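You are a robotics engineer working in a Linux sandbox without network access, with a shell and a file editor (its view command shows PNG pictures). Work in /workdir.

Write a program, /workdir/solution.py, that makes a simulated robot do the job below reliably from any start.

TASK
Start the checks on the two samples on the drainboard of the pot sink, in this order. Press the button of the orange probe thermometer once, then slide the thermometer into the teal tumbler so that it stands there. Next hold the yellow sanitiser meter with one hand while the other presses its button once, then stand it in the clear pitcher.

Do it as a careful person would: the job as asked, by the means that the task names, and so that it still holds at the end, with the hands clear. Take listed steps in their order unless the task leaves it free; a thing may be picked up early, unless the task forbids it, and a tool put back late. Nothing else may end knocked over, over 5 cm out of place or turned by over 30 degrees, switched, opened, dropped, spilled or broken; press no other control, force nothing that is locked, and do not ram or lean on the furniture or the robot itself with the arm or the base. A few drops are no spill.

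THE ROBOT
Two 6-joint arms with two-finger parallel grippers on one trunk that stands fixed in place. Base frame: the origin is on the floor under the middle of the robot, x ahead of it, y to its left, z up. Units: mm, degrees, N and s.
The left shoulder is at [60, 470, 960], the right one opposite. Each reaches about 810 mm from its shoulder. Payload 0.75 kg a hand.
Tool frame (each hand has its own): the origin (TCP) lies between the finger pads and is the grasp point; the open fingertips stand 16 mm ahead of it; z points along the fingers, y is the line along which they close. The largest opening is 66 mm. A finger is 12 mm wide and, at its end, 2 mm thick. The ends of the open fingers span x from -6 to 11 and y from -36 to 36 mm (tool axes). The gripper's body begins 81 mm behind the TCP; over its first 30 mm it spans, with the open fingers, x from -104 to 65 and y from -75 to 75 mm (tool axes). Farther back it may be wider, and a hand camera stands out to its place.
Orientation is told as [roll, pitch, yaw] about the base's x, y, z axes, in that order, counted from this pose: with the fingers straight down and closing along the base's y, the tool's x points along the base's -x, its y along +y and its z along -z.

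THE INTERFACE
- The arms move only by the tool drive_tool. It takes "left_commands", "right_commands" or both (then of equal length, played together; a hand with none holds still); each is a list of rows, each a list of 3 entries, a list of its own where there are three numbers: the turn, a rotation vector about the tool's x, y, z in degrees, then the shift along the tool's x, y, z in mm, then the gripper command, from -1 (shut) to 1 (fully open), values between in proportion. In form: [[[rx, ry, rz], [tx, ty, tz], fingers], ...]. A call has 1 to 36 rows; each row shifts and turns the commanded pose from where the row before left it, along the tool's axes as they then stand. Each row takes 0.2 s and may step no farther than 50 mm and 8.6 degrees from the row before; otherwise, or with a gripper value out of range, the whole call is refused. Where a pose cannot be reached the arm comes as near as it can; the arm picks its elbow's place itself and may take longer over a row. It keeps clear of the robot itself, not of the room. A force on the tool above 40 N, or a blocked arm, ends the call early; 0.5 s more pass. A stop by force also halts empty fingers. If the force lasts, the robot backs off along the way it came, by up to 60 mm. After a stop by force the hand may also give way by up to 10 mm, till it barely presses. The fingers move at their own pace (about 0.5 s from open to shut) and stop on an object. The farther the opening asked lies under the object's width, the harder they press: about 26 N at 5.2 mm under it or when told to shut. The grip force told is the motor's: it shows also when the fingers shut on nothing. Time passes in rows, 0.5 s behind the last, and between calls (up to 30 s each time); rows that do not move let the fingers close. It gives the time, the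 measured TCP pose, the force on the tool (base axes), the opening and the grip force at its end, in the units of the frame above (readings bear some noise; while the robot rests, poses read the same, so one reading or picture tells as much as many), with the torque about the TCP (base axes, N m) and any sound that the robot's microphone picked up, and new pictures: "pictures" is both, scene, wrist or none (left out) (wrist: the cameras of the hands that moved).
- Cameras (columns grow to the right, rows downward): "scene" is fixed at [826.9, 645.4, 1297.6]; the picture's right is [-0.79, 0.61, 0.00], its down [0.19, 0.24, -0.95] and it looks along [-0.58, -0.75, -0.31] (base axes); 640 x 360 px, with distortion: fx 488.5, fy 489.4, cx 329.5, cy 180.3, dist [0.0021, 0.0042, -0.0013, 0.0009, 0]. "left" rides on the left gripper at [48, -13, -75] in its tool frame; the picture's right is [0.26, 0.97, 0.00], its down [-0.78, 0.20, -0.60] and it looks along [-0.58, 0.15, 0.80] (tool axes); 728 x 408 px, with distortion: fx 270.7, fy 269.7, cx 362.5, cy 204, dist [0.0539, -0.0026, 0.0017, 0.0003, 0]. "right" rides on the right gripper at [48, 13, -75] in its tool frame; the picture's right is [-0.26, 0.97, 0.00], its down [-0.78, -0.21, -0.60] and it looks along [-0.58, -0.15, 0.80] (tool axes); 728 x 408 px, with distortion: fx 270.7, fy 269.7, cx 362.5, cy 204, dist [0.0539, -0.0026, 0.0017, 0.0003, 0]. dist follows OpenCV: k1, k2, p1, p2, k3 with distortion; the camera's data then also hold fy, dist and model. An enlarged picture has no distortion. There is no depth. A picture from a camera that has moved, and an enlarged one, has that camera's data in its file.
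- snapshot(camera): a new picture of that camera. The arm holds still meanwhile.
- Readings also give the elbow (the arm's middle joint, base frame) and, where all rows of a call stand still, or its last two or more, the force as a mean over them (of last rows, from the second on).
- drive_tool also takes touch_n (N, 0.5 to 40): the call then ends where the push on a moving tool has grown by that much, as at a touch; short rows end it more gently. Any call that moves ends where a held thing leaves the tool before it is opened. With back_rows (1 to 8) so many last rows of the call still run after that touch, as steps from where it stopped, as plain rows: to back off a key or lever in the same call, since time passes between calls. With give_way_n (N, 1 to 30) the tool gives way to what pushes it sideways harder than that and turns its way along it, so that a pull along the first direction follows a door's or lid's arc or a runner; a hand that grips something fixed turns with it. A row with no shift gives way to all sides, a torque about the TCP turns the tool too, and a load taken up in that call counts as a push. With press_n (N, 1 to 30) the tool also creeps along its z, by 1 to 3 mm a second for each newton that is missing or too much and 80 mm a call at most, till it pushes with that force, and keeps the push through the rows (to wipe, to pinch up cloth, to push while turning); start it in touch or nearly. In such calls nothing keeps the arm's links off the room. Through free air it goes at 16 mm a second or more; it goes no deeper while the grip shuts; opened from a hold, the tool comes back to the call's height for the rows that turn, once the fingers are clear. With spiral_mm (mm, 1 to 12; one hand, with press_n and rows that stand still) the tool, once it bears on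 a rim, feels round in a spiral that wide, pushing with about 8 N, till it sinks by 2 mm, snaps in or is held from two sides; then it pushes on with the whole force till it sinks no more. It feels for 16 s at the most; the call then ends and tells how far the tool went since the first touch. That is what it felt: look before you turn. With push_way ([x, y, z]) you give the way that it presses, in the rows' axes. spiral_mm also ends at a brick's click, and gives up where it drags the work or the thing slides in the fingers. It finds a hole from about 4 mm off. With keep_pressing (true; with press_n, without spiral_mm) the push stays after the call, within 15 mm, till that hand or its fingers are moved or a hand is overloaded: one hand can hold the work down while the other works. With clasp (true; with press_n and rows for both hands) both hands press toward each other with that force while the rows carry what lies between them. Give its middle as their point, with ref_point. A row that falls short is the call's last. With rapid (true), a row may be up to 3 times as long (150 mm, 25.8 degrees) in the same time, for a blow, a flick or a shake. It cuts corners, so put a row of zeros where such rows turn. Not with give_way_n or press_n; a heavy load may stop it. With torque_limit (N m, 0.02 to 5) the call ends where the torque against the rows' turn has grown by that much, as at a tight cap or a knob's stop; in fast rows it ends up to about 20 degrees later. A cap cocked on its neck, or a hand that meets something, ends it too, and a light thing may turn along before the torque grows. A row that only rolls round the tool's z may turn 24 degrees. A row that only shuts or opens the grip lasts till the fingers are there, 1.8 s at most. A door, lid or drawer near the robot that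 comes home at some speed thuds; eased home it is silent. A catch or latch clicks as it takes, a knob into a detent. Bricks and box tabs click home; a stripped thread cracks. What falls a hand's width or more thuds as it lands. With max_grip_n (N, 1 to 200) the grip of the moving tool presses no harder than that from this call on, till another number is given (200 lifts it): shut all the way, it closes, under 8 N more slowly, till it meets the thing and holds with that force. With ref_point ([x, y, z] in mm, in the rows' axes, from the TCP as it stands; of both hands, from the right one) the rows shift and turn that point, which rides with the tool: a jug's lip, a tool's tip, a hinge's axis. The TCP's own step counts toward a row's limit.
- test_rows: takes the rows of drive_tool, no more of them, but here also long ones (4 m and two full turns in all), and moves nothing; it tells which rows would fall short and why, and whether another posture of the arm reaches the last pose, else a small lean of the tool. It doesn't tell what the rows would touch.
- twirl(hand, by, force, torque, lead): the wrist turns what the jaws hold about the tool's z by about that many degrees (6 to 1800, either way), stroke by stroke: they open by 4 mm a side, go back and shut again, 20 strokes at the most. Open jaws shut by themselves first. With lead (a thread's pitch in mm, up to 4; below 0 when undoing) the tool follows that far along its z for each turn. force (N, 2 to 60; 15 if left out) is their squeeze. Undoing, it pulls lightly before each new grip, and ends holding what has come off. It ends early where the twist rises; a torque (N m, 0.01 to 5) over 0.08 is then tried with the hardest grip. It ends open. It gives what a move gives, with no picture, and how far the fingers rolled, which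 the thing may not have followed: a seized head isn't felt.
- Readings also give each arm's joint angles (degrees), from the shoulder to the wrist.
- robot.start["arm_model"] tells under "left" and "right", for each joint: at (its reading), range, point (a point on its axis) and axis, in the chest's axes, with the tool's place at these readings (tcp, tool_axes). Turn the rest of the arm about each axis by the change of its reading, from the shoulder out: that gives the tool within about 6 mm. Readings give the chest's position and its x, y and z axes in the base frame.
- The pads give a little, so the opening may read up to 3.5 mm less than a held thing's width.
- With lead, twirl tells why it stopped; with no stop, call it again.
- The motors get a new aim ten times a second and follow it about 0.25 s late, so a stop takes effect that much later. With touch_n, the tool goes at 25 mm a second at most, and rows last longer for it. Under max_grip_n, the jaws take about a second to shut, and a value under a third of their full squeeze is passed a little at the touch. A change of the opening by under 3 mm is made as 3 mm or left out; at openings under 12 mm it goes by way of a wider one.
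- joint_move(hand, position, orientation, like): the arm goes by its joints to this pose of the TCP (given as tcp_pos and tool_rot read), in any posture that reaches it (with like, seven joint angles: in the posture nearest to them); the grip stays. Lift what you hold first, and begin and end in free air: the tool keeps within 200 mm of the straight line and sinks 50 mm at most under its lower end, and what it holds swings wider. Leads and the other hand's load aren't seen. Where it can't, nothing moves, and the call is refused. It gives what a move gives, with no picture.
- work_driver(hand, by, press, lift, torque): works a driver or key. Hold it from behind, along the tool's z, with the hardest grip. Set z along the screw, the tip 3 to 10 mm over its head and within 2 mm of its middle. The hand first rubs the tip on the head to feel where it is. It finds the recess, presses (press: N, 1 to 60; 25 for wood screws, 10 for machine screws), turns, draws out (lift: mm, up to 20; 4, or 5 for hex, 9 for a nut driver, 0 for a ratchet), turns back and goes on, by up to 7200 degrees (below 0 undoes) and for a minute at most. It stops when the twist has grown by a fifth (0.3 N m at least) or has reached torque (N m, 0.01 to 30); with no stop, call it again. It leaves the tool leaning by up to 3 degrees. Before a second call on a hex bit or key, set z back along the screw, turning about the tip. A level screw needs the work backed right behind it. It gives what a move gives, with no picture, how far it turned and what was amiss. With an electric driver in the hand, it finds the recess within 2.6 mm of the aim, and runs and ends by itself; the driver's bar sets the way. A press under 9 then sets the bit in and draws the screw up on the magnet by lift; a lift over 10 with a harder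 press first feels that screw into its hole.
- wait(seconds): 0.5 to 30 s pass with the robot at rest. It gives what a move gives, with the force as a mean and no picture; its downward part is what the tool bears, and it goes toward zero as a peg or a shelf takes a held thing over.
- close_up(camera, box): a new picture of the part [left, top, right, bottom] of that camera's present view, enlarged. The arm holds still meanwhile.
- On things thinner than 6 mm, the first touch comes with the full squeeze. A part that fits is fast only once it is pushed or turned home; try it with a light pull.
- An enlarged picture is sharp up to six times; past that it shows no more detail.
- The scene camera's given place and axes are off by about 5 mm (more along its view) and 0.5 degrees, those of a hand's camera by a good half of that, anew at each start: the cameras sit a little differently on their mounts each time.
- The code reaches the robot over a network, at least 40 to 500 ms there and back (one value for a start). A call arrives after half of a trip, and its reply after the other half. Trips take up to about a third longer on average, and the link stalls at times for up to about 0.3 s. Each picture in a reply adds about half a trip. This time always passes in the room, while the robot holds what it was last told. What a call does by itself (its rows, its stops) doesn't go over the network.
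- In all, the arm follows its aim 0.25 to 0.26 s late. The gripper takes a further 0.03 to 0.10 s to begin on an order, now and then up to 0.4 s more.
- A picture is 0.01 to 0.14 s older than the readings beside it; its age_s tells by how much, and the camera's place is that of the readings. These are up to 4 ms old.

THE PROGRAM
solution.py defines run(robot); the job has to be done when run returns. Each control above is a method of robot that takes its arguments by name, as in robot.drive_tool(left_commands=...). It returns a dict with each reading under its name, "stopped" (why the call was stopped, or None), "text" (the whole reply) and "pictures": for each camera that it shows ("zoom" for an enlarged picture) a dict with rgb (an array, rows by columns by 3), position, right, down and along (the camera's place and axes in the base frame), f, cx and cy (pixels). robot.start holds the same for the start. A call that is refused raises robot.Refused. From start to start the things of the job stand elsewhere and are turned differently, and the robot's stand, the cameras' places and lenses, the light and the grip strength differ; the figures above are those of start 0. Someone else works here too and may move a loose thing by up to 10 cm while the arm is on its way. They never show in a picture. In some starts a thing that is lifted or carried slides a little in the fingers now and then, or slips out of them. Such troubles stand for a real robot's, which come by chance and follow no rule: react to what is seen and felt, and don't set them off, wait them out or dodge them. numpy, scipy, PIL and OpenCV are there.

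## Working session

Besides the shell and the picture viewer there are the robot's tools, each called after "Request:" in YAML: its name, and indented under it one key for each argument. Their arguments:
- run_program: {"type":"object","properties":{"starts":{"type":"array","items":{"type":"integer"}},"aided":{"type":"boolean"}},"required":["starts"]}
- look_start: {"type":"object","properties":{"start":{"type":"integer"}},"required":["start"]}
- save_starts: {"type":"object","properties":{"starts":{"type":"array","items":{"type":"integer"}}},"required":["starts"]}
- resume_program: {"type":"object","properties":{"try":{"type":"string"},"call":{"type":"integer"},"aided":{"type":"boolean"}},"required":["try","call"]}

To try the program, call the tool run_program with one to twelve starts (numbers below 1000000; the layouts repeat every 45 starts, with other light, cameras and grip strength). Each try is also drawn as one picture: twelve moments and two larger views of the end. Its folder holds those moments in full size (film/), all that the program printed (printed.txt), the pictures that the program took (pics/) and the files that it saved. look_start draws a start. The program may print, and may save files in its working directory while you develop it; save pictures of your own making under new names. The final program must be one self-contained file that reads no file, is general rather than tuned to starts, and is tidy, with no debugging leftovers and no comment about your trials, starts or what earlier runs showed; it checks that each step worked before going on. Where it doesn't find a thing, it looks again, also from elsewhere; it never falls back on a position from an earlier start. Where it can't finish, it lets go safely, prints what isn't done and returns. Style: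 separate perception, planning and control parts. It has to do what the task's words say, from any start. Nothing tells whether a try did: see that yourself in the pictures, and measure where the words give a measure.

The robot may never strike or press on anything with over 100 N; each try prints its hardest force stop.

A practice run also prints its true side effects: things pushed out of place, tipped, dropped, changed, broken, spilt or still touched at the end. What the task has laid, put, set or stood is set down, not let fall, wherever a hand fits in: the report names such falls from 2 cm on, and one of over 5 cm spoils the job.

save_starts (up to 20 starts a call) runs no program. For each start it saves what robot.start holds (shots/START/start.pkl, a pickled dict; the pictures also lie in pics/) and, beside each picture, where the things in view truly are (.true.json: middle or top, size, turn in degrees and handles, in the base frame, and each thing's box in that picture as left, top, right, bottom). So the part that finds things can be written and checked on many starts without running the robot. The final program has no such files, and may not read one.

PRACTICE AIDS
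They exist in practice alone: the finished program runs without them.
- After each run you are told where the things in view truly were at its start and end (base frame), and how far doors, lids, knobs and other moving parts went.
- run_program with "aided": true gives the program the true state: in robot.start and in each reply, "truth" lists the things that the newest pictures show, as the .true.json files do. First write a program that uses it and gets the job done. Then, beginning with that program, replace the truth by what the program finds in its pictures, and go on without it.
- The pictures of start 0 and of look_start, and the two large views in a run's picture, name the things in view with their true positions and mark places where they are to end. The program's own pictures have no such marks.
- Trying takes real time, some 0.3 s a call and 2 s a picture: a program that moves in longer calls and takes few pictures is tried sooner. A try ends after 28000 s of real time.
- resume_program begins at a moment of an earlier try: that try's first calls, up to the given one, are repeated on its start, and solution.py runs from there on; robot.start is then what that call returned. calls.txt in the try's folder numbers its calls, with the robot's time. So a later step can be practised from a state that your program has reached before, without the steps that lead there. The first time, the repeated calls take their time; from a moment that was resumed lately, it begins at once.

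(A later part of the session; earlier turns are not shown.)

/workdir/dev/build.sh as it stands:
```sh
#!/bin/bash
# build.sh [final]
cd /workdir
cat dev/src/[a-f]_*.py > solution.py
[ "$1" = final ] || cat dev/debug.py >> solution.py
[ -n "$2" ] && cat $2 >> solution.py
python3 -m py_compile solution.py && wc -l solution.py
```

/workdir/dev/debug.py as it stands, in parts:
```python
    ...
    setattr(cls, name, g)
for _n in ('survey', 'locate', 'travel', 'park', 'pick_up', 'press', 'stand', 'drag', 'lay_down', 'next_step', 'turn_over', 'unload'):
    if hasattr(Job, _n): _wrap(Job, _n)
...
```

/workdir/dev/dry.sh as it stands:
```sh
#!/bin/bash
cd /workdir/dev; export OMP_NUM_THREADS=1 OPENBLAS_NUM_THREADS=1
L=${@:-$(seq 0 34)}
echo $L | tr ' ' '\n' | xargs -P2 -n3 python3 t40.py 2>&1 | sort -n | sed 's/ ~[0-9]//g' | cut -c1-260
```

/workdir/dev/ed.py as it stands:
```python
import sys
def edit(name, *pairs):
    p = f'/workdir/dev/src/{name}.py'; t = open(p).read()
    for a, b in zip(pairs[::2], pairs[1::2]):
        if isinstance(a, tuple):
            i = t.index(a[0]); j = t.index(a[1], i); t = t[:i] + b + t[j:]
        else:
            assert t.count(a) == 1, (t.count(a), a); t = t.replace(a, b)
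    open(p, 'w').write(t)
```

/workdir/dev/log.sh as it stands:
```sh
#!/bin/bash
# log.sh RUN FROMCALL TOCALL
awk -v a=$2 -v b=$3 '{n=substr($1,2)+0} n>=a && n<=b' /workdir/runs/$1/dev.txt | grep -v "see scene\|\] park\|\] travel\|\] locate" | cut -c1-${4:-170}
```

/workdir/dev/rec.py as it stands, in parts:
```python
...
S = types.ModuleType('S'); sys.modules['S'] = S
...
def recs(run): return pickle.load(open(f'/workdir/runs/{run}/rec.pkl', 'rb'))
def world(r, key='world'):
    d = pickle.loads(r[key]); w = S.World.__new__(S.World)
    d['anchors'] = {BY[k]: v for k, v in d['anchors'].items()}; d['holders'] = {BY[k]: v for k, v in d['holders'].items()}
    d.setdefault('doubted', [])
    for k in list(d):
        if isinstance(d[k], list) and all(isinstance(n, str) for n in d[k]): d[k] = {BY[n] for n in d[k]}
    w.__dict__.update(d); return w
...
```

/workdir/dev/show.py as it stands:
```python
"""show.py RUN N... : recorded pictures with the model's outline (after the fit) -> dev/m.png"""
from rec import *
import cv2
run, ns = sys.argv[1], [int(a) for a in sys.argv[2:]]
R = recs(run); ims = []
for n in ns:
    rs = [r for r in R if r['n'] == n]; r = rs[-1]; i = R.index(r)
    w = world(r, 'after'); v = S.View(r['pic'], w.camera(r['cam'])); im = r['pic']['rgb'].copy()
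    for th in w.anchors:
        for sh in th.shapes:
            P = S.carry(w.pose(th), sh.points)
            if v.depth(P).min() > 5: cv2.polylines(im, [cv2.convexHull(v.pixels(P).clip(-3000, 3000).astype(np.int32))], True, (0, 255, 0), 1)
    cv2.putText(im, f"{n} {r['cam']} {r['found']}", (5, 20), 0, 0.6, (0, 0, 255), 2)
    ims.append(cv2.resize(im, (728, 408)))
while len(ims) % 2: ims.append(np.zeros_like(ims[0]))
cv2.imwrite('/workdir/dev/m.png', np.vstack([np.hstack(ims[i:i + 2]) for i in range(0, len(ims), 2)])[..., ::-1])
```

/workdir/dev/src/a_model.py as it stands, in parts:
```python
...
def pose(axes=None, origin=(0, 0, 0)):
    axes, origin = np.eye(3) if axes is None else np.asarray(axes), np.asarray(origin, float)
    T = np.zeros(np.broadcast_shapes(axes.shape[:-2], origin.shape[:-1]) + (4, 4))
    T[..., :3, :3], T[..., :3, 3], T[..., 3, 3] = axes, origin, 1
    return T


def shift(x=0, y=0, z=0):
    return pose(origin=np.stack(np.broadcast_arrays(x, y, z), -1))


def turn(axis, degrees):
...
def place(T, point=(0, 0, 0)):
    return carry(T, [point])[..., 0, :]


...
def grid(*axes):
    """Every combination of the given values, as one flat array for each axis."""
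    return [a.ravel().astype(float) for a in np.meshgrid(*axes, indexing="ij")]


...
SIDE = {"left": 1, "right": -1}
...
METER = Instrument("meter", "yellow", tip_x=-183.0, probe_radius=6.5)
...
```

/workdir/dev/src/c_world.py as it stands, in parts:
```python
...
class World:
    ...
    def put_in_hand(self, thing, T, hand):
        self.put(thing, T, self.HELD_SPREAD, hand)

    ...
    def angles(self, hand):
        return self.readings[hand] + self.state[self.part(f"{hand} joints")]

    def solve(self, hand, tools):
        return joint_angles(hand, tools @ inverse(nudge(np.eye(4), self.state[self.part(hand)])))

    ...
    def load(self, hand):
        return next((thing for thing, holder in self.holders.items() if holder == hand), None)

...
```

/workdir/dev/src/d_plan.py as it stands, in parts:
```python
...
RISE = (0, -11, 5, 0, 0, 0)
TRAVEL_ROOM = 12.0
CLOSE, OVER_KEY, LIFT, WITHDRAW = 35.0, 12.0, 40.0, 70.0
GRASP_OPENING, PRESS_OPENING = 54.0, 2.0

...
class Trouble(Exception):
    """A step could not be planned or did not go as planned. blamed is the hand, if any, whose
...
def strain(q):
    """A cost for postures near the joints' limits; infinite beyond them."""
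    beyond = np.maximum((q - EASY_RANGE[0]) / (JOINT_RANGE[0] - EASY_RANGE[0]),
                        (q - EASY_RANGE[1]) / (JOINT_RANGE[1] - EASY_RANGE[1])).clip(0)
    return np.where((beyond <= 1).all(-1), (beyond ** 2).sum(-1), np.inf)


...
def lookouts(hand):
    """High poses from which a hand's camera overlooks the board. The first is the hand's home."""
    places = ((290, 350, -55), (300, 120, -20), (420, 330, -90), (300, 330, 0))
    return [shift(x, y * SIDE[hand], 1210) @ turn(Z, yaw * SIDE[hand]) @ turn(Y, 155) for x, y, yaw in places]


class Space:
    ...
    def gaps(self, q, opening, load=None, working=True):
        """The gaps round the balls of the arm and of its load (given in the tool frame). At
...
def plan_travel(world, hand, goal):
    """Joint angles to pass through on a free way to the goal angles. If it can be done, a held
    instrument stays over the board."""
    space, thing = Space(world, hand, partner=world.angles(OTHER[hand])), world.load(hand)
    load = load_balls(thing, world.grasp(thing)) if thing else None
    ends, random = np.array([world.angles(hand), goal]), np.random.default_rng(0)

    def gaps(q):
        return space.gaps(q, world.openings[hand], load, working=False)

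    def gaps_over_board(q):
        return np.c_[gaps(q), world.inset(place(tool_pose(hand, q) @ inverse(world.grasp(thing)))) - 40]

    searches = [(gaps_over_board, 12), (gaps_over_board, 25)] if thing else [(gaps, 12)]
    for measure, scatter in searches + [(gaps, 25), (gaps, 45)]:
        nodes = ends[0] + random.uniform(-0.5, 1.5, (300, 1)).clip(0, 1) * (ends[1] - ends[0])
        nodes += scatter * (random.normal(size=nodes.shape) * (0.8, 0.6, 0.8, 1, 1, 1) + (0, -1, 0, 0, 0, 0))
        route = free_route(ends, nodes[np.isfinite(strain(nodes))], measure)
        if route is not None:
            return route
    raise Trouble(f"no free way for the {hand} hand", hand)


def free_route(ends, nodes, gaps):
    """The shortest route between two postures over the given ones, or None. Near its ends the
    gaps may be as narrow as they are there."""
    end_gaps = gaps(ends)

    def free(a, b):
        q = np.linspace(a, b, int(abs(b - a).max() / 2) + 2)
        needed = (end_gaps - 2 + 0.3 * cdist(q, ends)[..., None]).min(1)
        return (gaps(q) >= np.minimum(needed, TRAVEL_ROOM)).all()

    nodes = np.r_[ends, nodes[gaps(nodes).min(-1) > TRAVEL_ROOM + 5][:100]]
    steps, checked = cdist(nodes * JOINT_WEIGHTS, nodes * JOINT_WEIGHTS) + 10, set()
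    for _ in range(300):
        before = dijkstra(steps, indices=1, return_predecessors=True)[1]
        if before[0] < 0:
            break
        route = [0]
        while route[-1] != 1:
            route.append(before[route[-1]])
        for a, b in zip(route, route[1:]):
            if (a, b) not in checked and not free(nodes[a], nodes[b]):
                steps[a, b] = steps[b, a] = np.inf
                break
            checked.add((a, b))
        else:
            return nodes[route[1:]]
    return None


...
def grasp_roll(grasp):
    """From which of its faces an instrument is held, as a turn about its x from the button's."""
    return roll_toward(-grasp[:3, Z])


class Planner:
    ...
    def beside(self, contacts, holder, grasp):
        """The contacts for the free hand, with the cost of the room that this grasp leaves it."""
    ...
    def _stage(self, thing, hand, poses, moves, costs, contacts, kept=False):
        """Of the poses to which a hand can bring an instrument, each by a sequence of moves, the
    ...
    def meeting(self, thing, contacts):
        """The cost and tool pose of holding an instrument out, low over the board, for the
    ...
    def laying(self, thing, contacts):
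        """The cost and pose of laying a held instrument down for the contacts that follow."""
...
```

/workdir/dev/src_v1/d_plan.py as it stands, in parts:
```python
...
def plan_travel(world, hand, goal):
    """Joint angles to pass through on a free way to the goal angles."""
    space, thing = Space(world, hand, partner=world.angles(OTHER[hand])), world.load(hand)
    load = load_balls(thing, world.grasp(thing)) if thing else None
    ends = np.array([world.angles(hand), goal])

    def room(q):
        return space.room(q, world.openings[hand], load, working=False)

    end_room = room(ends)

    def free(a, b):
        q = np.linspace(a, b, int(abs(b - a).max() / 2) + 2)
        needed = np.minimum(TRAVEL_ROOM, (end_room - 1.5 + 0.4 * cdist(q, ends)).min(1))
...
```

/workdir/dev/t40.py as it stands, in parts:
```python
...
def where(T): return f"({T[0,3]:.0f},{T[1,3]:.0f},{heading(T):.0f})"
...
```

```bash
cd /workdir/dev; cat > x.py <<'E'
from ed import edit
edit('d_plan',
('    def meeting(self', '    def laying('), '''    def _meeting(self, thing, poses, costs, contacts):
        """The cost and tool pose of holding an instrument out for the other hand's contacts.
        In the poses, z is the face that it is held from."""
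        hand, grasp = self.world.holders[thing], self.world.grasp(thing)
        poses = poses @ turn(X, -grasp_roll(grasp))
        moves = (poses @ grasp)[:, None] @ shift(z=(-CLOSE, 0))
        cost, index = self._stage(thing, hand, poses, moves, costs, self.beside(contacts, hand, grasp), kept=True)
        return cost, moves[index, -1]

    def meeting_to_press(self, thing):
        """For its press an instrument is held low over the board."""
        x, y, z, yaw, pitch, roll = grid((100, 160, 220), range(-500, -50, 55), (55, 95, 150),
                                         range(0, 360, 20), (-20, 0, 20), range(-90, 91, 30))
        poses = self.world.board @ shift(x, y, z) @ turn(Z, yaw) @ turn(Y, pitch) @ turn(X, roll)
        costs = z / 100 + (pitch / 40) ** 2 + (roll / 80) ** 2 + 2 * (z < 60) * (pitch != 0)
        return self._meeting(thing, poses, costs, self.PRESSES)

    def meeting_to_give(self, thing, takeovers):
        """To hand an instrument over, the hands face each other in front of the trunk."""
        x, y, z, yaw, roll, spin = grid((60, 110, 160), range(-500, -50, 55), (150, 210, 270, 330),
                                        range(-40, 41, 20), (60, 90, 120), range(0, 360, 30))
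        places = place(self.world.board @ shift(x, y, z))
        side = SIDE[self.world.holders[thing]]
        poses = pose(origin=places) @ turn(Z, yaw) @ turn(X, -side * roll) @ turn(Z, spin)
        costs = z / 150 + (places[:, Y] / 150) ** 2 + (1 - poses[:, Z, X]) / 2
        return self._meeting(thing, poses, costs, takeovers)

''')
edit('f_job',
'planner.meeting(thing, planner.beside(takeovers, giver, world.grasp(thing)))', 'planner.meeting_to_give(thing, takeovers)',
'planner.meeting(thing, planner.beside(contacts, holder, world.grasp(thing)))', 'planner.meeting_to_press(thing)')
E
python3 x.py; time ./dry.sh 3 26 12 18 25 29
```

```text
3 P l1.4 t43 DRAG l1.9 -110/11/-27B j46 >(544,126,82) G l4.3 -8/20/8A j48 I0.0 | G l6.0 10/-30/-8B M2.8(453,52,-56)z55r-0 P r2.2 t55 M5.4(424,24,-41)z210r41 H r3.0 44/-0/0A180 I1.6 | 12s
12 P l1.3 t43 G l3.1 -8/-30/0B >(445,69,-75) G l0.9 10/-10/0A j50 I0.0 | G r3.5 10/-30/8A M2.9(354,119,140)z95r30 P l1.4 t43 M7.1(415,64,160)z150r90 H l4.2 -42/-0/0A180 M3.0(365,64,140)z150r90 H r1.2 28/20/0A I0.1 | 16s
18 P l1.3 t43 DRAG l1.2 -110/-11/-27B >(569,318,91) G l0.5 -8/20/0A I0.0 | G l5.4 10/-0/-8A >(462,340,-179) G l3.1 10/-20/0A M5.0(405,159,-179)z95r-0 P r3.0 t55 M4.5(468,-5,-119)z270r-41 H r1.5 28/20/0A180 I0.5 | 18s
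25 P l0.5 t15 G l5.0 44/40/8A I0.2 | G l3.2 10/-40/0A M2.4(405,57,-140)z95r-30 P r0.8 t30 M4.6(415,2,-119)z330r-41 H r1.3 28/20/0A180 I0.4 | 15s
26 P l0.3 t15 G l0.7 -8/-0/0A j48 I0.0 | G l3.9 10/-30/8A M1.7(458,56,-100)z55r-30 P r0.9 t30 M4.6(419,-54,132)z210r-115 H r1.9 44/10/0A180 I0.8 | 11s
29 P l0.7 t30 G l3.4 10/-10/-15A j45 I0.0 | G r5.2 -25/-0/0A >(359,-77,-75) G r3.7 10/-20/-8A j52 M3.7(418,13,140)z95r30 P l1.6 t43 >(419,-77,-59) G r3.8 10/-0/0A j44 I1.9 | 15s
real	0m48.668s
user	1m14.673s
sys	0m13.176s
```

```bash
cd /workdir; sed -i "s/'turn_over', 'unload'/'regrasp', 'hold_out', 'let_loose'/" dev/debug.py; dev/build.sh debug
```

```text
2018 solution.py
```

Request:
run_program:
  starts: [3,26,25,13]
  aided: true

```text
start 3: the program ran to its end; ended at 405 s after 164 calls; force stops 0; side effects: none; picture: runs/023_start3/film.png
truly, at the start (base frame, mm): probe thermometer on key middle [660.0, 226.0, 922.0], slid to -0.0 (shut 0.0, open 4.0); probe thermometer middle [624.0, 141.0, 904.0], turned -23.0 degrees; teal cup top [478.0, 251.0, 897.0], turned -83.0 degrees; sanitiser meter middle [392.0, 63.0, 904.0], turned -132.0 degrees; sanitiser meter on key middle [464.0, -1.0, 922.0], slid to -0.0 (shut 0.0, open 4.0); tumbler middle [478.0, 251.0, 956.0], turned -83.0 degrees; pitcher middle [636.0, -120.0, 977.0], turned 34.0 degrees
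truly, at the end (base frame, mm): probe thermometer on key middle [490.0, 271.0, 1102.0], slid to -0.0 (shut 0.0, open 4.0); probe thermometer middle [484.0, 262.0, 1009.0], turned -34.0 degrees; teal cup top [478.0, 250.0, 897.0], turned -83.0 degrees; sanitiser meter middle [597.0, -142.0, 1004.0], turned 104.0 degrees; sanitiser meter on key middle [566.0, -151.0, 1097.0], slid to -0.0 (shut 0.0, open 4.0); tumbler middle [478.0, 250.0, 956.0], turned -83.0 degrees
truly, parts that move: probe thermometer on key slides from 0 (shut) to 4 (open) mm: -0 at the start, -0 to 2.9 on the way, -0 at the end; sanitiser meter on key slides from 0 (shut) to 4 (open) mm: -0 at the start, -0 to 2.5 on the way, -0 at the end
Trouble: the left hand does not see the thermometer

start 26: the program ran to its end; ended at 281 s after 114 calls; force stops 0; side effects: sani meter is still touched; probe is still touched; picture: runs/023_start26/film.png
truly, at the start (base frame, mm): probe thermometer on key middle [554.0, 313.0, 922.0], slid to -0.0 (shut 0.0, open 4.0); probe thermometer middle [533.0, 223.0, 904.0], turned -13.0 degrees; teal cup top [424.0, 343.0, 897.0], turned 13.0 degrees; sanitiser meter middle [431.0, 142.0, 904.0], turned 180.0 degrees; sanitiser meter on key middle [431.0, 45.0, 922.0], slid to -0.0 (shut 0.0, open 4.0); tumbler middle [424.0, 343.0, 956.0], turned 13.0 degrees
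truly, at the end (base frame, mm): probe thermometer on key middle [428.0, 321.0, 1103.0], slid to -0.0 (shut 0.0, open 4.0); probe thermometer middle [425.0, 331.0, 1009.0], turned -174.0 degrees; teal cup top [424.0, 343.0, 897.0], turned 13.0 degrees; sanitiser meter middle [421.0, -1.0, 1033.0], turned 180.0 degrees; sanitiser meter on key middle [424.0, 17.0, 1129.0], slid to -0.0 (shut 0.0, open 4.0); pitcher middle [564.0, -85.0, 977.0], turned 63.0 degrees; tumbler middle [424.0, 343.0, 956.0], turned 13.0 degrees
truly, parts that move: probe thermometer on key slides from 0 (shut) to 4 (open) mm: -0 at the start, -0 to 2.8 on the way, -0 at the end; sanitiser meter on key slides from 0 (shut) to 4 (open) mm: -0 at the start, -0 to 3.6 on the way, -0 at the end
Trouble: no free way for the left hand
Trouble: no free way for the left hand
Trouble: no free way for the left hand
Trouble: no free way for the left hand
Trouble: no free way for the left hand
Trouble: no free way for the left hand
Trouble: no free way for the left hand
Trouble: no free way for the left hand
Trouble: no way to lay the meter down
Trouble: no free way for the left hand
Trouble: no way to lay the meter down
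Trouble: no free way for the left hand
Trouble: no way to lay the meter down
Not done: stand the meter in the pitcher

start 25: the program ran to its end; ended at 325 s after 132 calls; force stops 0; side effects: none; picture: runs/023_start25/film.png
truly, at the start (base frame, mm): probe thermometer on key middle [455.0, 151.0, 922.0], slid to -0.0 (shut 0.0, open 4.0); probe thermometer middle [546.0, 136.0, 904.0], turned 81.0 degrees; sanitiser meter middle [383.0, 91.0, 904.0], turned 180.0 degrees; sanitiser meter on key middle [383.0, -5.0, 922.0], slid to -0.0 (shut 0.0, open 4.0); pitcher middle [415.0, -130.0, 977.0], turned 0.0 degrees; tumbler middle [463.0, 239.0, 956.0], turned 76.0 degrees
truly, at the end (base frame, mm): probe thermometer middle [464.0, 252.0, 1009.0], turned 176.0 degrees; sanitiser meter middle [384.0, -117.0, 1004.0], turned 167.0 degrees; sanitiser meter on key middle [401.0, -56.0, 1079.0], slid to -0.0 (shut 0.0, open 4.0); tumbler middle [463.0, 239.0, 956.0], turned 76.0 degrees; pitcher middle [415.0, -130.0, 977.0], turned 0.0 degrees
truly, parts that move: probe thermometer on key slides from 0 (shut) to 4 (open) mm: -0 at the start, -0 to 2.7 on the way, -0 at the end; sanitiser meter on key slides from 0 (shut) to 4 (open) mm: -0 at the start, -0 to 2.5 on the way, -0 at the end

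start 13: the program ran to its end; ended at 548 s after 258 calls; force stops 0; side effects: none; picture: runs/023_start13/film.png
truly, at the start (base frame, mm): probe thermometer on key middle [577.0, -82.0, 922.0], slid to -0.0 (shut 0.0, open 4.0); probe thermometer middle [529.0, -3.0, 904.0], turned -149.0 degrees; teal cup top [429.0, 228.0, 897.0], turned 20.0 degrees; sanitiser meter middle [402.0, 8.0, 904.0], turned 178.0 degrees; sanitiser meter on key middle [399.0, -88.0, 922.0], slid to -0.0 (shut 0.0, open 4.0); pitcher middle [399.0, -207.0, 977.0], turned 180.0 degrees; tumbler middle [429.0, 228.0, 956.0], turned 20.0 degrees
truly, at the end (base frame, mm): probe thermometer on key middle [426.0, 204.0, 1103.0], slid to -0.0 (shut 0.0, open 4.0); probe thermometer middle [427.0, 215.0, 1009.0], turned 163.0 degrees; teal cup top [429.0, 228.0, 897.0], turned 20.0 degrees; sanitiser meter middle [434.0, -195.0, 1004.0], turned -11.0 degrees; sanitiser meter on key middle [441.0, -163.0, 1097.0], slid to -0.0 (shut 0.0, open 4.0); pitcher middle [399.0, -207.0, 977.0], turned 180.0 degrees; tumbler middle [429.0, 228.0, 956.0], turned 20.0 degrees
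truly, parts that move: probe thermometer on key slides from 0 (shut) to 4 (open) mm: -0 at the start, -0 to 3.5 on the way, -0 at the end; sanitiser meter on key slides from 0 (shut) to 4 (open) mm: -0 at the start, -0 to 3.5 on the way, -0 at the end
Trouble: the thermometer's button did not click
Trouble: the right hand does not see the thermometer
Trouble: no grasp on the thermometer suits
Trouble: the left arm stopped: stopped in row 5 (left hand): the held thing left the tool; the commanded pose is now the measured one
```

```bash
cd /workdir; dev/log.sh 023_start26 84 116 190 | head -70
```

```text
[84 195]   drive r 2 [433.7  21.  983. ] q [  62   30   76  -48   42 -127] F 6 w 1.6   
[85 197]   drive r 2 [435.   21.3 981. ] q [  62   30   76  -48   41 -127] F 7 w 1.6 click  
[86 198]   drive r 4 [426.1  22.9 999.6] q [  63   29   75  -46   44 -129] F 9 w 1.6   
[87 202]   drive r 12 [ 375.7    9.9 1058.3] q [  68   20   78  -44   51 -130] F 8 w 1.6   
[87 202] next_step
[88 203]   drive l 2 [457.2  58.6 959.8] q [41 24 83 23 42 99] F 6 w 38.6   
[89 211]   drive r 36 [ 362.8 -297.2 1173.1] q [ 31 -14  86  -2  86 -59] F 15 w 1.6   
[90 216]   drive r 19 [ 283.8 -351.9 1208.5] q [ 17 -26  89  14  98 -33] F 13 w 1.6   
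[91 218]   drive r 2 [ 283.7 -351.9 1208.4] q [ 17 -26  89  14  98 -33] F 4 w 66.0   
[92 218] stand meter pitcher
[92 218] regrasp meter
[92 218] hold_out meter
[93 229]   drive l 36 [ 455.9   14.9 1220.5] q [ 35  22  78 118  57  58] F 9 w 38.4   
[94 233]   drive l 14 [ 424.3    5.6 1101.6] q [ 37  37  85 130  83  45] F 7 w 38.4   
[95 233]   see left meter True  (q0.93 d[ 0  0  0  0 -1  1] ok) err [ 4.3  0.8 -0.3] [ 4.7  1.5 -0.8] held tip[11.  -0.6 -4.8] b-29 s7 w-1 A
[95 233]   choose right 1.8 tip[44.   0.  -6.5] b-0 s0 w0 A180
[96 235]   drive r 2 [ 283.7 -351.7 1208.2] q [ 17 -27  90  14  98 -33] F 3 w 54.0   
[97 243]   drive r 36 [ 365.6 -132.  1165.8] q [24  3 94 75 76 46] F 7 w 54.0   
[98 247]   drive r 18 [ 419.   -90.1 1138.8] q [26 13 95 97 68 73] F 6 w 54.0   
[99 247]   see right meter True  (q0.96 d[ 2  4 -3 -1  1 -1] ok) err [5.1 1.6 0.2] [ 5.1  1.7 -0.3] held tip[11.  -0.5 -4.7] b-29 s7 w-1 A
[99 247]   settled 4.5 [ 1.7 -1.4  3.9  0.8 -0.8  0.2]
[100 250]   drive r 7 [ 420.3  -44.4 1136.3] q [32 17 90 99 62 72] F 15 w 54.0   
[100 250]   settled 1.0 [-0.9  0.4 -0.   0.  -0.   0.1]
[101 250]   see right meter True  (q0.98 d[0 0 0 0 0 0] ok) err [ 4.9  1.5 -0.2] [5.8 1.5 0.3] held tip[11.  -0.5 -4.7] b-29 s7 w-1 A
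[101 250]   settled 0.6 [-0.3  0.5  0.1  0.1  0.  -0. ]
[102 253]   drive r 5 [ 419.3   -9.2 1137.4] q [ 35  21  85 100  58  74] F 17 w 54.0   
[102 253]   settled 0.6 [ 0.5 -0.2 -0.4  0.1 -0.1 -0.2]
[103 255]   drive r 2 [ 419.6   -8.9 1137.6] q [ 35  21  85 100  58  74] F 16 w 37.2   
[103 255] let_loose left
[104 256]   drive l 2 [ 423.9    5.8 1097.2] q [ 37  37  86 131  84  45] F 3 w 54.4   
[105 259]   drive l 9 [ 431.9   66.3 1068.4] q [ 30  36  94 127  93  43] F 19 w 54.4   
[105 259] TROUBLE no free way for the left hand
[105 259] next_step
[106 262]   drive r 2 [ 419.9   -8.3 1137.1] q [ 36  21  85 100  58  74] F 9 w 37.2   
[106 262] TROUBLE no free way for the left hand
[106 262] next_step
[107 264]   drive r 2 [ 419.9   -8.  1137.3] q [ 36  21  85 100  58  74] F 8 w 37.2   
[107 264] TROUBLE no free way for the left hand
[107 264] next_step
[108 266]   drive r 2 [ 419.9   -7.8 1137.1] q [ 36  21  85 100  58  74] F 7 w 37.2   
[108 266] TROUBLE no free way for the left hand
[108 266] next_step
[109 269]   drive r 2 [ 420.    -7.6 1136.9] q [ 36  21  85 100  58  74] F 6 w 37.2   
[109 269] TROUBLE no free way for the left hand
[109 269] next_step
[110 271]   drive r 2 [ 420.1   -7.5 1136.5] q [ 36  21  84 100  58  74] F 6 w 37.2   
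[110 271] TROUBLE no free way for the left hand
[110 271] next_step
[111 274]   drive r 2 [ 420.2   -7.4 1136.3] q [ 36  21  84 100  58  74] F 5 w 37.2   
[111 274] TROUBLE no free way for the left hand
[112 276]   drive r 2 [ 420.2   -7.3 1136.1] q [ 36  21  84 100  58  74] F 4 w 37.2   
[112 276] TROUBLE no free way for the left hand
[112 276] lay_down meter
[112 276] TROUBLE no way to lay the meter down
[113 279]   drive r 2 [ 420.4   -7.  1136.1] q [ 36  21  84 100  58  74] F 5 w 37.2   
[113 279] TROUBLE no free way for the left hand
[113 279] lay_down meter
[113 279] TROUBLE no way to lay the meter down
[114 281]   drive r 2 [ 420.5   -6.9 1135.9] q [ 36  21  84 100  58  74] F 4 w 37.2   
[114 281] TROUBLE no free way for the left hand
[114 281] lay_down meter
[114 281] TROUBLE no way to lay the meter down
[114 281] cpu 40
```

View /workdir/runs/023_start26/film.png

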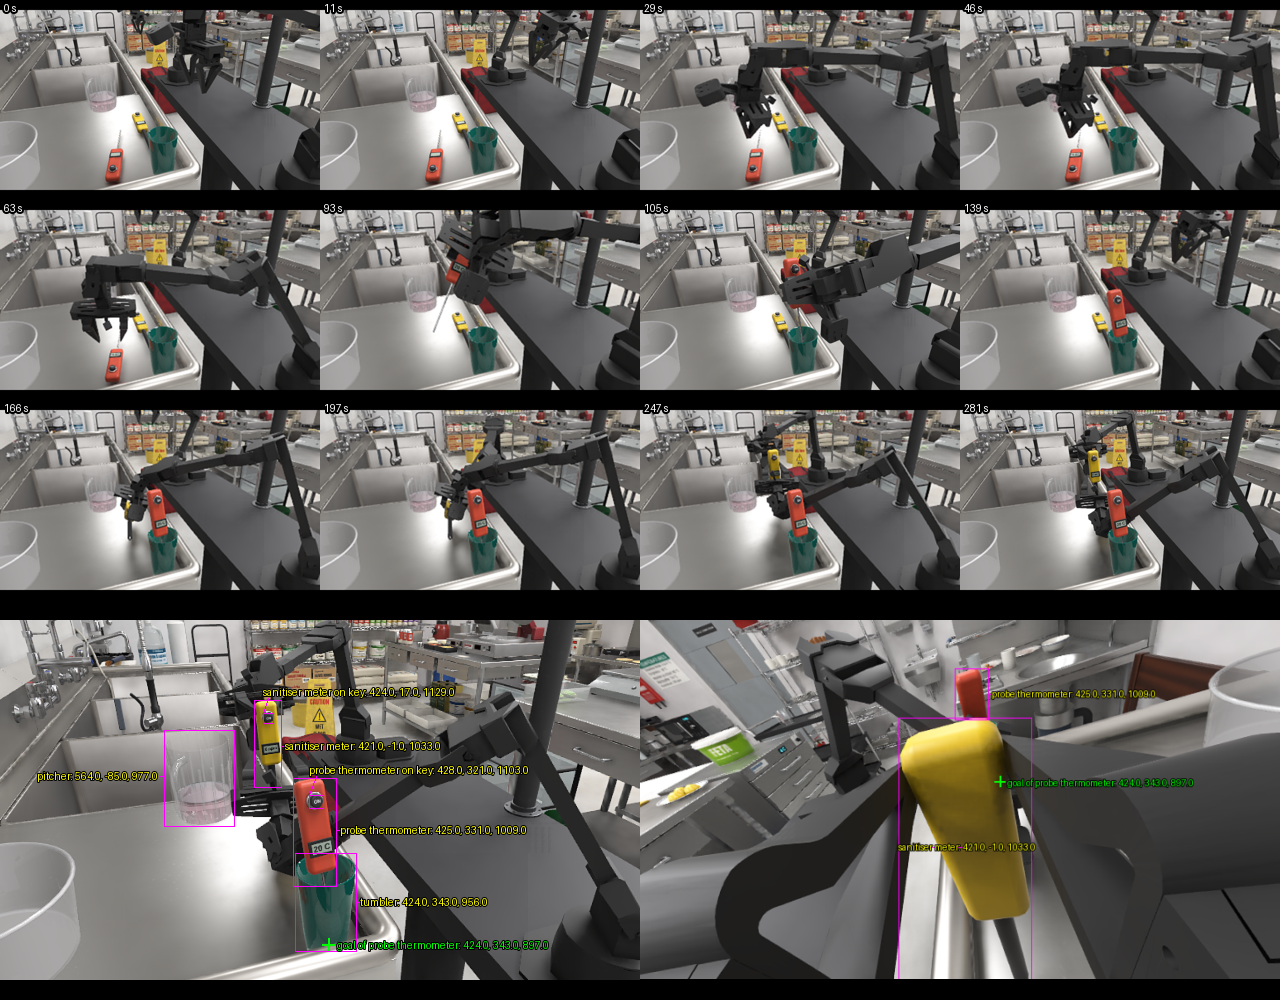

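```bash
cd /workdir/dev; cat t48.py; python3 t48.py 023_start26 94 104 105; dev=/workdir/runs/023_start26; grep -n "thermometer" $dev/dev.txt | tail -12 | cut -c1-170; ls $dev/film
```

```text
"""t48 RUN N [N..]: model gaps after drive N"""
from rec import *
globals().update({k: v for k, v in S.__dict__.items() if not k.startswith('__') and k != 'start'})
run = sys.argv[1]; R = recs(run); D = {e['n']: e for e in pickle.load(open(f'/workdir/runs/{run}/drv.pkl', 'rb'))}
for n in map(int, sys.argv[2:]):
    w = world([r for r in R if r['n'] < n][-1], 'after'); e = D[n]; h = e['hand']; w.readings[h] = e['q1']; th = w.load(h)
    sp = Space(w, h); c, r = arm_balls(h, w.angles(h), w.openings[h]); g = sp.gaps(w.angles(h), w.openings[h]); i = np.argsort(g)[:3]
    print(n, 'gaps', g[i], i, c[i].round().tolist(), 'board', w.board[:3, 3])
    if th:
        v = TUMBLER if th is THERMOMETER else PITCHER; T = inverse(w.pose(v)) @ w.pose(th); print('   tip', place(T, (th.tip_x, 0, 0)), 'shoulder', place(T, (-60, 0, 0)), 'axis', T[:3, 0] * 10)
94 gaps [28.1 28.9 31.3] [25 38 41] [[423.0, 53.0, 969.0], [361.0, 246.0, 1072.0], [78.0, 456.0, 980.0]] board [363.1 389.7 893. ]
   tip [-130.1  113.3   24.8] shoulder [-129.5  111.2  147.8] axis [ 0.  -0.2 10. ]
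104 gaps [23.4 29.8 31.2] [25 38 41] [[421.0, 53.0, 964.0], [360.0, 245.0, 1069.0], [78.0, 456.0, 980.0]] board [363.1 389.7 893. ]
   tip [-133.8  109.4   20.5] shoulder [-130.6  109.7  143.5] axis [ 0.3  0.  10. ]
105 gaps [-7.5 -2.4  4.8] [39 38 40] [[398.0, 274.0, 1027.0], [370.0, 290.0, 1054.0], [427.0, 257.0, 999.0]] board [363.1 389.7 893. ]
   tip [-125.   170.5   -7.9] shoulder [-122.1  170.9  115.1] axis [ 0.2  0.  10. ]
74:[29 54] stand thermometer tumbler
77:[29 54] pick_up thermometer
83:[32 63]   see left thermometer True  (q0.92 d[ 1  3 -1  1  0  0] ok) err [ 5.6  0.1 -0.1] [ 6.3  0.  -0. ]
88:[35 67]   see left thermometer True  (q0.90 d[1 1 2 0 0 0] ok) err [ 5.9  0.  -0.1] [ 6.6 -0.  -0. ]
95:[40 76]   see left thermometer True  (q0.88 d[ 0  1  1 -1  0  0] ok) err [ 5.7  1.1 -0.2] [ 6.1  1.  -0.9] held tip[-10.1   0.2  -6.6] b10 s-1 w0 A
101:[44 98]   see left thermometer True  (q0.85 d[0 0 0 0 0 0] ok) err [3.6 1.  0.8] [3.9 1.9 0.8] held tip[-10.2   0.2  -6.8] b11 s-1 w-0 A
103:[45 98]   see scene thermometer True  (q0.56 d[ 0 11 20  7  1 -1] ok) err [4.8 2.8 1.1] [5.3 3.5 1.1] held tip[-10.2   0.1  -7. ] b10 s-1 w0 A
108:[49 104]   see left thermometer True  (q0.84 d[0 0 0 0 0 0] ok) err [ 4.2  2.4 -0.1] [ 3.8  2.1 -0.3] held tip[-10.2   0.1  -6.8] b10 s-1 w0 A
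110:[50 104]   see scene thermometer True  (q0.60 d[ 2  0 -1 -1  0  1] ok) err [4.5 2.  1.2] [3.7 1.7 2.1] held tip[-10.4   0.1  -6.9] b10 s-1 w-0 A
117:[55 114]   see left thermometer True  (q0.91 d[-6  0 -6  0  5  0] ok) err [4.6 2.8 0.9] [4.8 1.9 0.2]
127:[59 128]   see scene thermometer True  (q0.81 d[ 2  2  4 -1  0  0] ok) err [4.6 2.8 0.9] [4.8 1.9 0.2]
186:[92 218]   see scene thermometer True  (q0.80 d[ 2  2  5 -1 -1  0] ok) err [4.8 4.1 1.1] [5.  3.2 0.4]
00_0s.png
01_11s.png
02_29s.png
03_46s.png
04_63s.png
05_93s.png
06_105s.png
07_139s.png
08_166s.png
09_197s.png
10_247s.png
11_281s.png
```

```bash
cd /workdir/dev; cat > x.py <<'E'
from ed import edit
edit('d_plan',
'''    def _meeting(self, thing, poses, costs, contacts):
        """The cost and tool pose of holding an instrument out for the other hand's contacts.
        In the poses, z is the face that it is held from."""''', '''    def _meeting(self, thing, poses, costs, contacts, leaving):
        """The cost and tool pose of holding an instrument out for the other hand's contacts,
        with room to draw back by leaving. In the poses, z is the face that it is held from."""''',
'shift(z=(-CLOSE, 0))', 'shift(z=(-leaving, 0))',
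'costs, self.PRESSES)', 'costs, self.PRESSES, 0)',
'poses, costs, takeovers)', 'poses, costs, takeovers, WITHDRAW)',
'    ends, random = np.array([world.angles(hand), goal]), np.random.default_rng(0)\n', '    ends = np.array([world.angles(hand), goal])\n',
('    searches = [(gaps_over_board', '    raise Trouble(f"no free way'), '''    searches = [(gaps_over_board, 12), (gaps_over_board, 25)] if thing else [(gaps, 12)]
    searches += [(gaps, 25), (gaps, 45), (lambda q: gaps(q) + 10, 25)]
    for measure, scatter in searches:
        share = RANDOM.uniform(-0.5, 1.5, (400, 1)).clip(0, 1)
        scatters = scatter * np.where(share % 1 == 0, RANDOM.uniform(0.2, 1, share.shape), 1)
        nodes = ends[0] + share * (ends[1] - ends[0])
        nodes += scatters * (RANDOM.normal(size=nodes.shape) * (0.8, 0.6, 0.8, 1, 1, 1) + (0, -1, 0, 0, 0, 0))
        route = free_route(ends, nodes[np.isfinite(strain(nodes))], measure)
        if route is not None:
            return route
''',
('    def free(a, b):', '    steps, checked'), '''    def spare(q):
        needed = (end_gaps - 2 + 0.3 * cdist(q, ends)[..., None]).min(1)
        return (gaps(q) - np.minimum(needed, TRAVEL_ROOM)).min(-1)

    def free(a, b):
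        return spare(np.linspace(a, b, int(abs(b - a).max() / 2) + 2)).min() >= 0

    nodes = np.r_[ends, nodes[spare(nodes) > 5][:120]]
''',
'TRAVEL_ROOM = 12.0\n', 'TRAVEL_ROOM = 12.0\nRANDOM = np.random.default_rng(0)\n')
E
python3 x.py; cat > t56.py <<'E'
from rec import *
import time
globals().update({k: v for k, v in S.__dict__.items() if not k.startswith('__') and k != 'start'})
run = '023_start26'; R = recs(run); D = {e['n']: e for e in pickle.load(open(f'/workdir/runs/{run}/drv.pkl', 'rb'))}
w = world(R[-1], 'after'); w.readings['left'] = D[105]['q1']; w.readings['right'] = D[106]['q1']; w.put_in_hand(METER, w.pose(METER), 'right'); w.openings.update(left=54, right=38)
for k in range(6):
    t = time.time()
    try: print(plan_travel(w, 'left', w.solve('left', lookouts('left')[0])).round().astype(int).tolist(), f'{time.time() - t:.1f}')
    except Trouble as e: print(e, f'{time.time() - t:.1f}')
E
python3 t56.py; cd ..; dev/log.sh 023_start13 20 200 150 | grep -v "drive\|settled" | head -90
```

```text
no free way for the left hand 2.0
no free way for the left hand 2.0
no free way for the left hand 1.9
no free way for the left hand 2.0
no free way for the left hand 2.0
no free way for the left hand 2.0
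[20 36]   see right thermometer True  (q0.93 d[ 0 -1  1 -2  0 -1] ok) err [ 8.1 -5.2  0. ] [ 7.  -5.9 -0. ]
[31 52] TROUBLE the thermometer's button did not click
[31 52] next_step
[34 61] press thermometer
[34 61]   choose right 1.5 tip[32.9  1.4 24.3] b16 s29 w-16 B
[34 61]   choose right 1.5 tip[32.9  1.4 24.3] b16 s29 w-16 B
[37 70]   see right thermometer True  (q0.95 d[-1 -2 -2  0  1  0] ok) err [ 8.1 -7.3 -0. ] [ 7.2 -7.8 -0. ]
[39 73]   see right thermometer False  err [ 8.1 -7.3 -0. ] [ 7.2 -7.8 -0. ]
[39 73] TROUBLE the right hand does not see the thermometer
[39 73] next_step
[44 86] press thermometer
[44 86]   choose right 1.9 tip[31.8  1.8 26.3] b33 s26 w12 B
[44 86]   choose right 1.9 tip[31.8  1.8 26.3] b33 s26 w12 B
[48 98]   see right thermometer True  (q0.96 d[-2  1 -5  0  0  0] ok) err [ 8.1 -6.4 -0. ] [ 7.3 -6.9 -0. ]
[50 100]   see right thermometer True  (q0.96 d[-1 -1  0  0  0  0] ok) err [ 7.5 -5.9 -0. ] [ 6.8 -6.3  0. ]
[58 113] next_step
[62 124] stand thermometer tumbler
[62 124]   choose left 1.2 tip[-135.    0.   -4.] b-40 s0 w0 B
[62 124]   choose None inf 
[62 124] drag thermometer
[62 124]   choose left 1.2 tip[-135.    0.   -4.] b-40 s0 w0 B
[65 135]   see left thermometer True  (q0.86 d[-4  2 -6 -1 -1  1] ok) err [ 4.9 -4.6 -0. ] [ 4.8 -4.3 -0. ]
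[67 137]   see left thermometer True  (q0.73 d[-2 -1  1  1  0  0] ok) err [ 4.4 -4.1 -0. ] [ 4.1 -3.8 -0. ]
[78 158]   see left thermometer True  (q0.72 d[ 0  5 -2 -2  0  1] ok) err [-1.1 -3.3 -0. ] [-1.5 -3.  -0. ]
[78 158]   choose left 0.6 tip[-110.     1.    -3.9] b-21 s15 w0 B
[78 158]   choose right 5.7 tip[-25.    0.   -4.4] b20 s0 w0 A
[78 158] drag thermometer
[78 158]   choose left 0.6 tip[-110.     1.    -3.9] b-21 s15 w0 B
[81 162]   see left thermometer True  (q0.79 d[ 0  0 -1 -1 -1  0] ok) err [-0.6 -2.8 -0. ] [-1.  -2.5 -0. ]
[83 165]   see left thermometer True  (q0.73 d[1 0 1 0 0 0] ok) err [-0.6 -2.9  0. ] [-1.  -2.7 -0. ]
[91 177]   see left thermometer True  (q0.90 d[-4  0 -1 -1  0  0] ok) err [ 0.2 -1.8 -0. ] [-0.5 -1.7 -0. ]
[91 177]   choose left 0.5 tip[-110.     1.    -3.9] b-21 s15 w0 B
[91 177]   choose right 7.7 tip[-25.    0.   -4.4] b20 s0 w0 A
[91 177] drag thermometer
[91 177]   choose left 0.5 tip[-110.     1.    -3.9] b-21 s15 w0 B
[94 180]   see left thermometer True  (q0.79 d[ 2  1 -1  0  0  0] ok) err [ 0.5 -2.4 -0. ] [-0.4 -2.3 -0. ]
[96 183]   see left thermometer True  (q0.75 d[1 0 1 0 0 0] ok) err [ 0.5 -2.7  0. ] [-0.4 -2.6 -0. ]
[105 198]   see left thermometer True  (q0.90 d[-1  0 -2  0  2  0] ok) err [-0.7 -1.2 -0. ] [ 0.  -1.3 -0. ]
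[105 198]   choose left 0.6 tip[-110.     1.    -3.9] b-21 s15 w0 B
[105 198]   choose right 10.7 tip[-25.    0.   -4.4] b20 s0 w0 A
[105 198] drag thermometer
[105 198]   choose left 0.6 tip[-110.     1.    -3.9] b-21 s15 w0 B
[108 201]   see left thermometer True  (q0.81 d[ 2  1 -2 -1  0  0] ok) err [-0.2 -1.9 -0. ] [ 0.2 -1.9 -0. ]
[110 204]   see left thermometer True  (q0.67 d[1 0 1 0 0 0] ok) err [-0.  -2.4 -0. ] [ 0.2 -2.3 -0. ]
[118 216]   see left thermometer True  (q0.79 d[ 1 -2  1 -1 -2 -2] ok) err [-0.8 -0.5 -0. ] [-0.4 -0.8 -0. ]
[118 216] TROUBLE no grasp on the thermometer suits
[118 216] next_step
[121 225] stand thermometer tumbler
[121 225]   choose left 0.7 tip[-110.     1.    -3.9] b-21 s15 w0 B
[121 225]   choose right 4.1 tip[-25.    0.   -4.4] b20 s0 w0 A
[121 225] pick_up thermometer
[121 225]   choose right 4.1 tip[-25.    0.   -4.4] b20 s0 w0 A
[124 235]   see right thermometer True  (q0.92 d[-1  5  1 -1  0  1] ok) err [ 1.8 -0.2  0. ] [ 1.5 -0.2  0. ]
[126 238]   see right thermometer True  (q0.89 d[ 1  1  1 -1  0  0] ok) err [ 2.4 -0.4  0. ] [ 1.8 -0.4  0. ]
[131 245]   see right thermometer True  (q0.89 d[  0  -2 -14   0   0   0] ok) err [ 3.  -1.3  1.4] [ 2.5 -0.9  1.1] held tip[-25.5  -0.3   8.8] b21 s-
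[131 245] regrasp thermometer
[131 245] lay_down thermometer
[134 256]   see right thermometer True  (q0.88 d[-2  0 -4  0  7  0] ok) err [2.7 0.  3.2] [ 2.2 -0.1  2.1] held tip[-25.3  -0.    9.8] b14 s-0 w0 A
[140 265]   see right thermometer True  (q0.90 d[-1  1  2 -2  1  1] ok) err [ 2.9 -0.6  0. ] [ 2.1 -0.1  0. ]
[140 265]   choose left 0.1 tip[-110.    0.   -4.] b-0 s0 w0 B
[140 265]   choose left 1.6 tip[-8.   0.  -6.5] b-0 s0 w0 A
[140 265] pick_up thermometer
[140 265]   choose left 1.6 tip[-8.   0.  -6.5] b-0 s0 w0 A
[146 286]   see left thermometer True  (q0.93 d[ 1 -2 -4  1  1  0] ok) err [ 1.3 -0.2 -0. ] [0.9 0.3 0. ]
[148 289]   see left thermometer True  (q0.91 d[-1  0  0  1  0  0] ok) err [ 1.2  0.2 -0. ] [0.8 0.7 0. ]
[152 295]   see left thermometer True  (q0.91 d[ 1 -2  1  0 -1  0] ok) err [1.1 0.  0.6] [1.  0.2 0.4] held tip[-8.4 -0.7 -8.9] b1 s1 w-0 A
[155 304]   see left thermometer True  (q0.90 d[ 0 -1 -2  0  2  0] ok) err [1.3 3.4 1.6] [0.8 2.6 2. ] held tip[-7.9 -0.3 -7.2] b-1 s1 w-0 A
[157 304]   see left tumbler True  (q0.67 d[ 4  0  3  0 -2  0] ok) err [1.8 2. ]
[160 310]   see left thermometer True  (q0.90 d[ 0  0  0  0 -1  0] ok) err [ 0.8  1.5 -0.3] [ 1.   2.3 -0.4] held tip[-7.8 -0.2 -7. ] b-1 s1 w-0 A
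[162 310]   see left tumbler True  (q0.86 d[ 1 -2  1 -1 -1  0] ok) err [1.8 2.2]
[163 314] let_loose left
[166 318]   see left thermometer True  (q0.90 d[ -8   0 -11  -5   6   1] ok) err [ 1.9  2.  -1.2] [ 1.5  2.1 -0.8]
[166 318] next_step
[170 330] press meter
[170 330]   choose left 0.4 tip[-110.    0.   -4.] b-10 s0 w0 B
[170 330]   choose left 2.7 tip[10.   0.  -3.5] b-30 s0 w-0 A
[170 330] pick_up meter
[170 330]   choose left 2.7 tip[10.   0.  -3.5] b-30 s0 w-0 A
[174 353]   see left meter True  (q0.93 d[-1  1  2  2 -1  0] ok) err [ 1.2 -0.4  0.1] [0.6 0.  0.1]
[176 356]   see left meter True  (q0.94 d[ 0  0 -1  1  0  0] ok) err [ 0.9 -0.3  0.1] [0.4 0.2 0.1]
[179 362] TROUBLE the left arm stopped: stopped in row 5 (left hand): the held thing left the tool; the commanded pose is now the measured one
[179 362] next_step
[185 378] press meter
[185 378]   choose left 0.4 tip[-110.    0.   -4.] b-10 s0 w0 B
[185 378]   choose left 2.8 tip[10.   0.  -3.5] b-30 s0 w-0 A
[185 378] pick_up meter
[185 378]   choose left 2.8 tip[10.   0.  -3.5] b-30 s0 w-0 A
[189 400]   see left meter True  (q0.94 d[-1  0  0  1  0  0] ok) err [ 0.6 -0.8  0. ] [ 0.1 -1.4  0. ]
[192 403]   see left meter True  (q0.93 d[0 0 0 2 0 0] ok) err [ 0.5 -0.5  0. ] [-0.1 -1.1  0. ]
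[196 408]   see left meter True  (q0.95 d[0 0 0 1 0 0] ok) err [-0.5  0.3 -1.6] [-0.6  0.8 -1.3] held tip[12.8 -0.1 -2.1] b-30 s0 w-0 A
```

```bash
cd /workdir/dev; ./log.sh 023_start13 14 31 160; grep -n "TROUBLE" -B3 ../runs/023_start3/dev.txt | cut -c1-150; python3 show.py 023_start13 18 20 37 39
```

```text
[14 15] press thermometer
[14 15]   choose right 1.9 tip[35.   3.8 25.2] b0 s0 w-90 B
[14 15]   choose right 1.9 tip[35.   3.8 25.2] b0 s0 w-90 B
[15 25]   drive r 2 [ 289.2 -349.8 1207.8] q [ 16 -26  90  16  96 -35] F 13 w 2.2   
[16 31]   drive r 28 [ 559.8  -95.7 1026.8] q [37 37 46  0 68  5] F 27 w 2.2   
[17 31]   see right thermometer True  (q0.95 d[ 1 -1 11 -3  1 -1] ok) err [ 8.2 -5.7  0. ] [ 6.9 -6.5 -0. ]
[18 33]   drive r 3 [ 560.9  -95.6 1036.5] q [37 38 42  1 71  5] F 31 w 2.2   
[18 33]   settled 1.2 [-1.   0.4 -0.2 -0.3 -0.2  0.2]
[19 36]   drive r 9 [565.9 -94.5 986.5] q [36 38 51  0 62  6] F 8 w 2.2   
[19 36]   settled 2.2 [ 0.1 -1.7  1.4  0.2  0.1  0.2]
[20 36]   see right thermometer True  (q0.93 d[ 0 -1  1 -2  0 -1] ok) err [ 8.1 -5.2  0. ] [ 7.  -5.9 -0. ]
[21 38]   drive r 5 [578.9 -83.7 959.7] q [37 44 47  0 61  6] F 29 w 2.2   
[21 38]   settled 1.8 [-0.9  0.7 -1.4 -0.  -0.1 -0.2]
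[22 39]   drive r 2 [578.4 -85.5 949.2] q [37 44 48  0 60  6] F 7 w 2.2   
[23 40]   drive r 2 [578.  -84.4 946.2] q [37 44 48  0 59  6] F 9 w 2.2   
[24 41]   drive r 2 [579.1 -85.5 944.8] q [36 44 49  0 59  6] F 10 w 2.2   
[25 42]   drive r 2 [578.1 -84.  945.8] q [37 44 49  0 59  6] F 14 w 2.2   
[26 44]   drive r 2 [579.2 -83.3 944.1] q [37 44 50  0 57  6] F 18 w 2.2   
[27 45]   drive r 2 [579.2 -85.  942.6] q [37 44 50  0 58  6] F 4 w 2.2   
[28 46]   drive r 2 [578.6 -85.5 937.7] q [37 44 50  0 58  6] F 7 w 2.2   
[29 47]   drive r 2 [580.3 -85.4 936.5] q [37 44 50  0 57  6] F 7 w 2.2   
[30 49]   drive r 6 [580.5 -84.9 963.3] q [36 44 46  0 61  6] F 8 w 2.2   
[31 52]   drive r 13 [ 558.1  -93.1 1037.3] q [37 38 42  0 71  5] F 31 w 2.2   
[31 52] TROUBLE the thermometer's button did not click
[31 52] next_step
48-[15 25] travel left
49-[16 30]   drive l 26 [ 630.9  214.7 1026.3] q [ 32  32  59 -30  55  45] F 23 w 2.6   
50-[17 30]   see left thermometer False  err [7.5 0.3 0. ] [ 6.2  0.6 -0. ]
51:[17 30] TROUBLE the left hand does not see the thermometerTraceback (most recent call last):
  File "/workdir/dev/show.py", line 7, in <module>
    rs = [r for r in R if r['n'] == n]; r = rs[-1]; i = R.index(r)
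                                            ~~^^^^
IndexError: list index out of range
```

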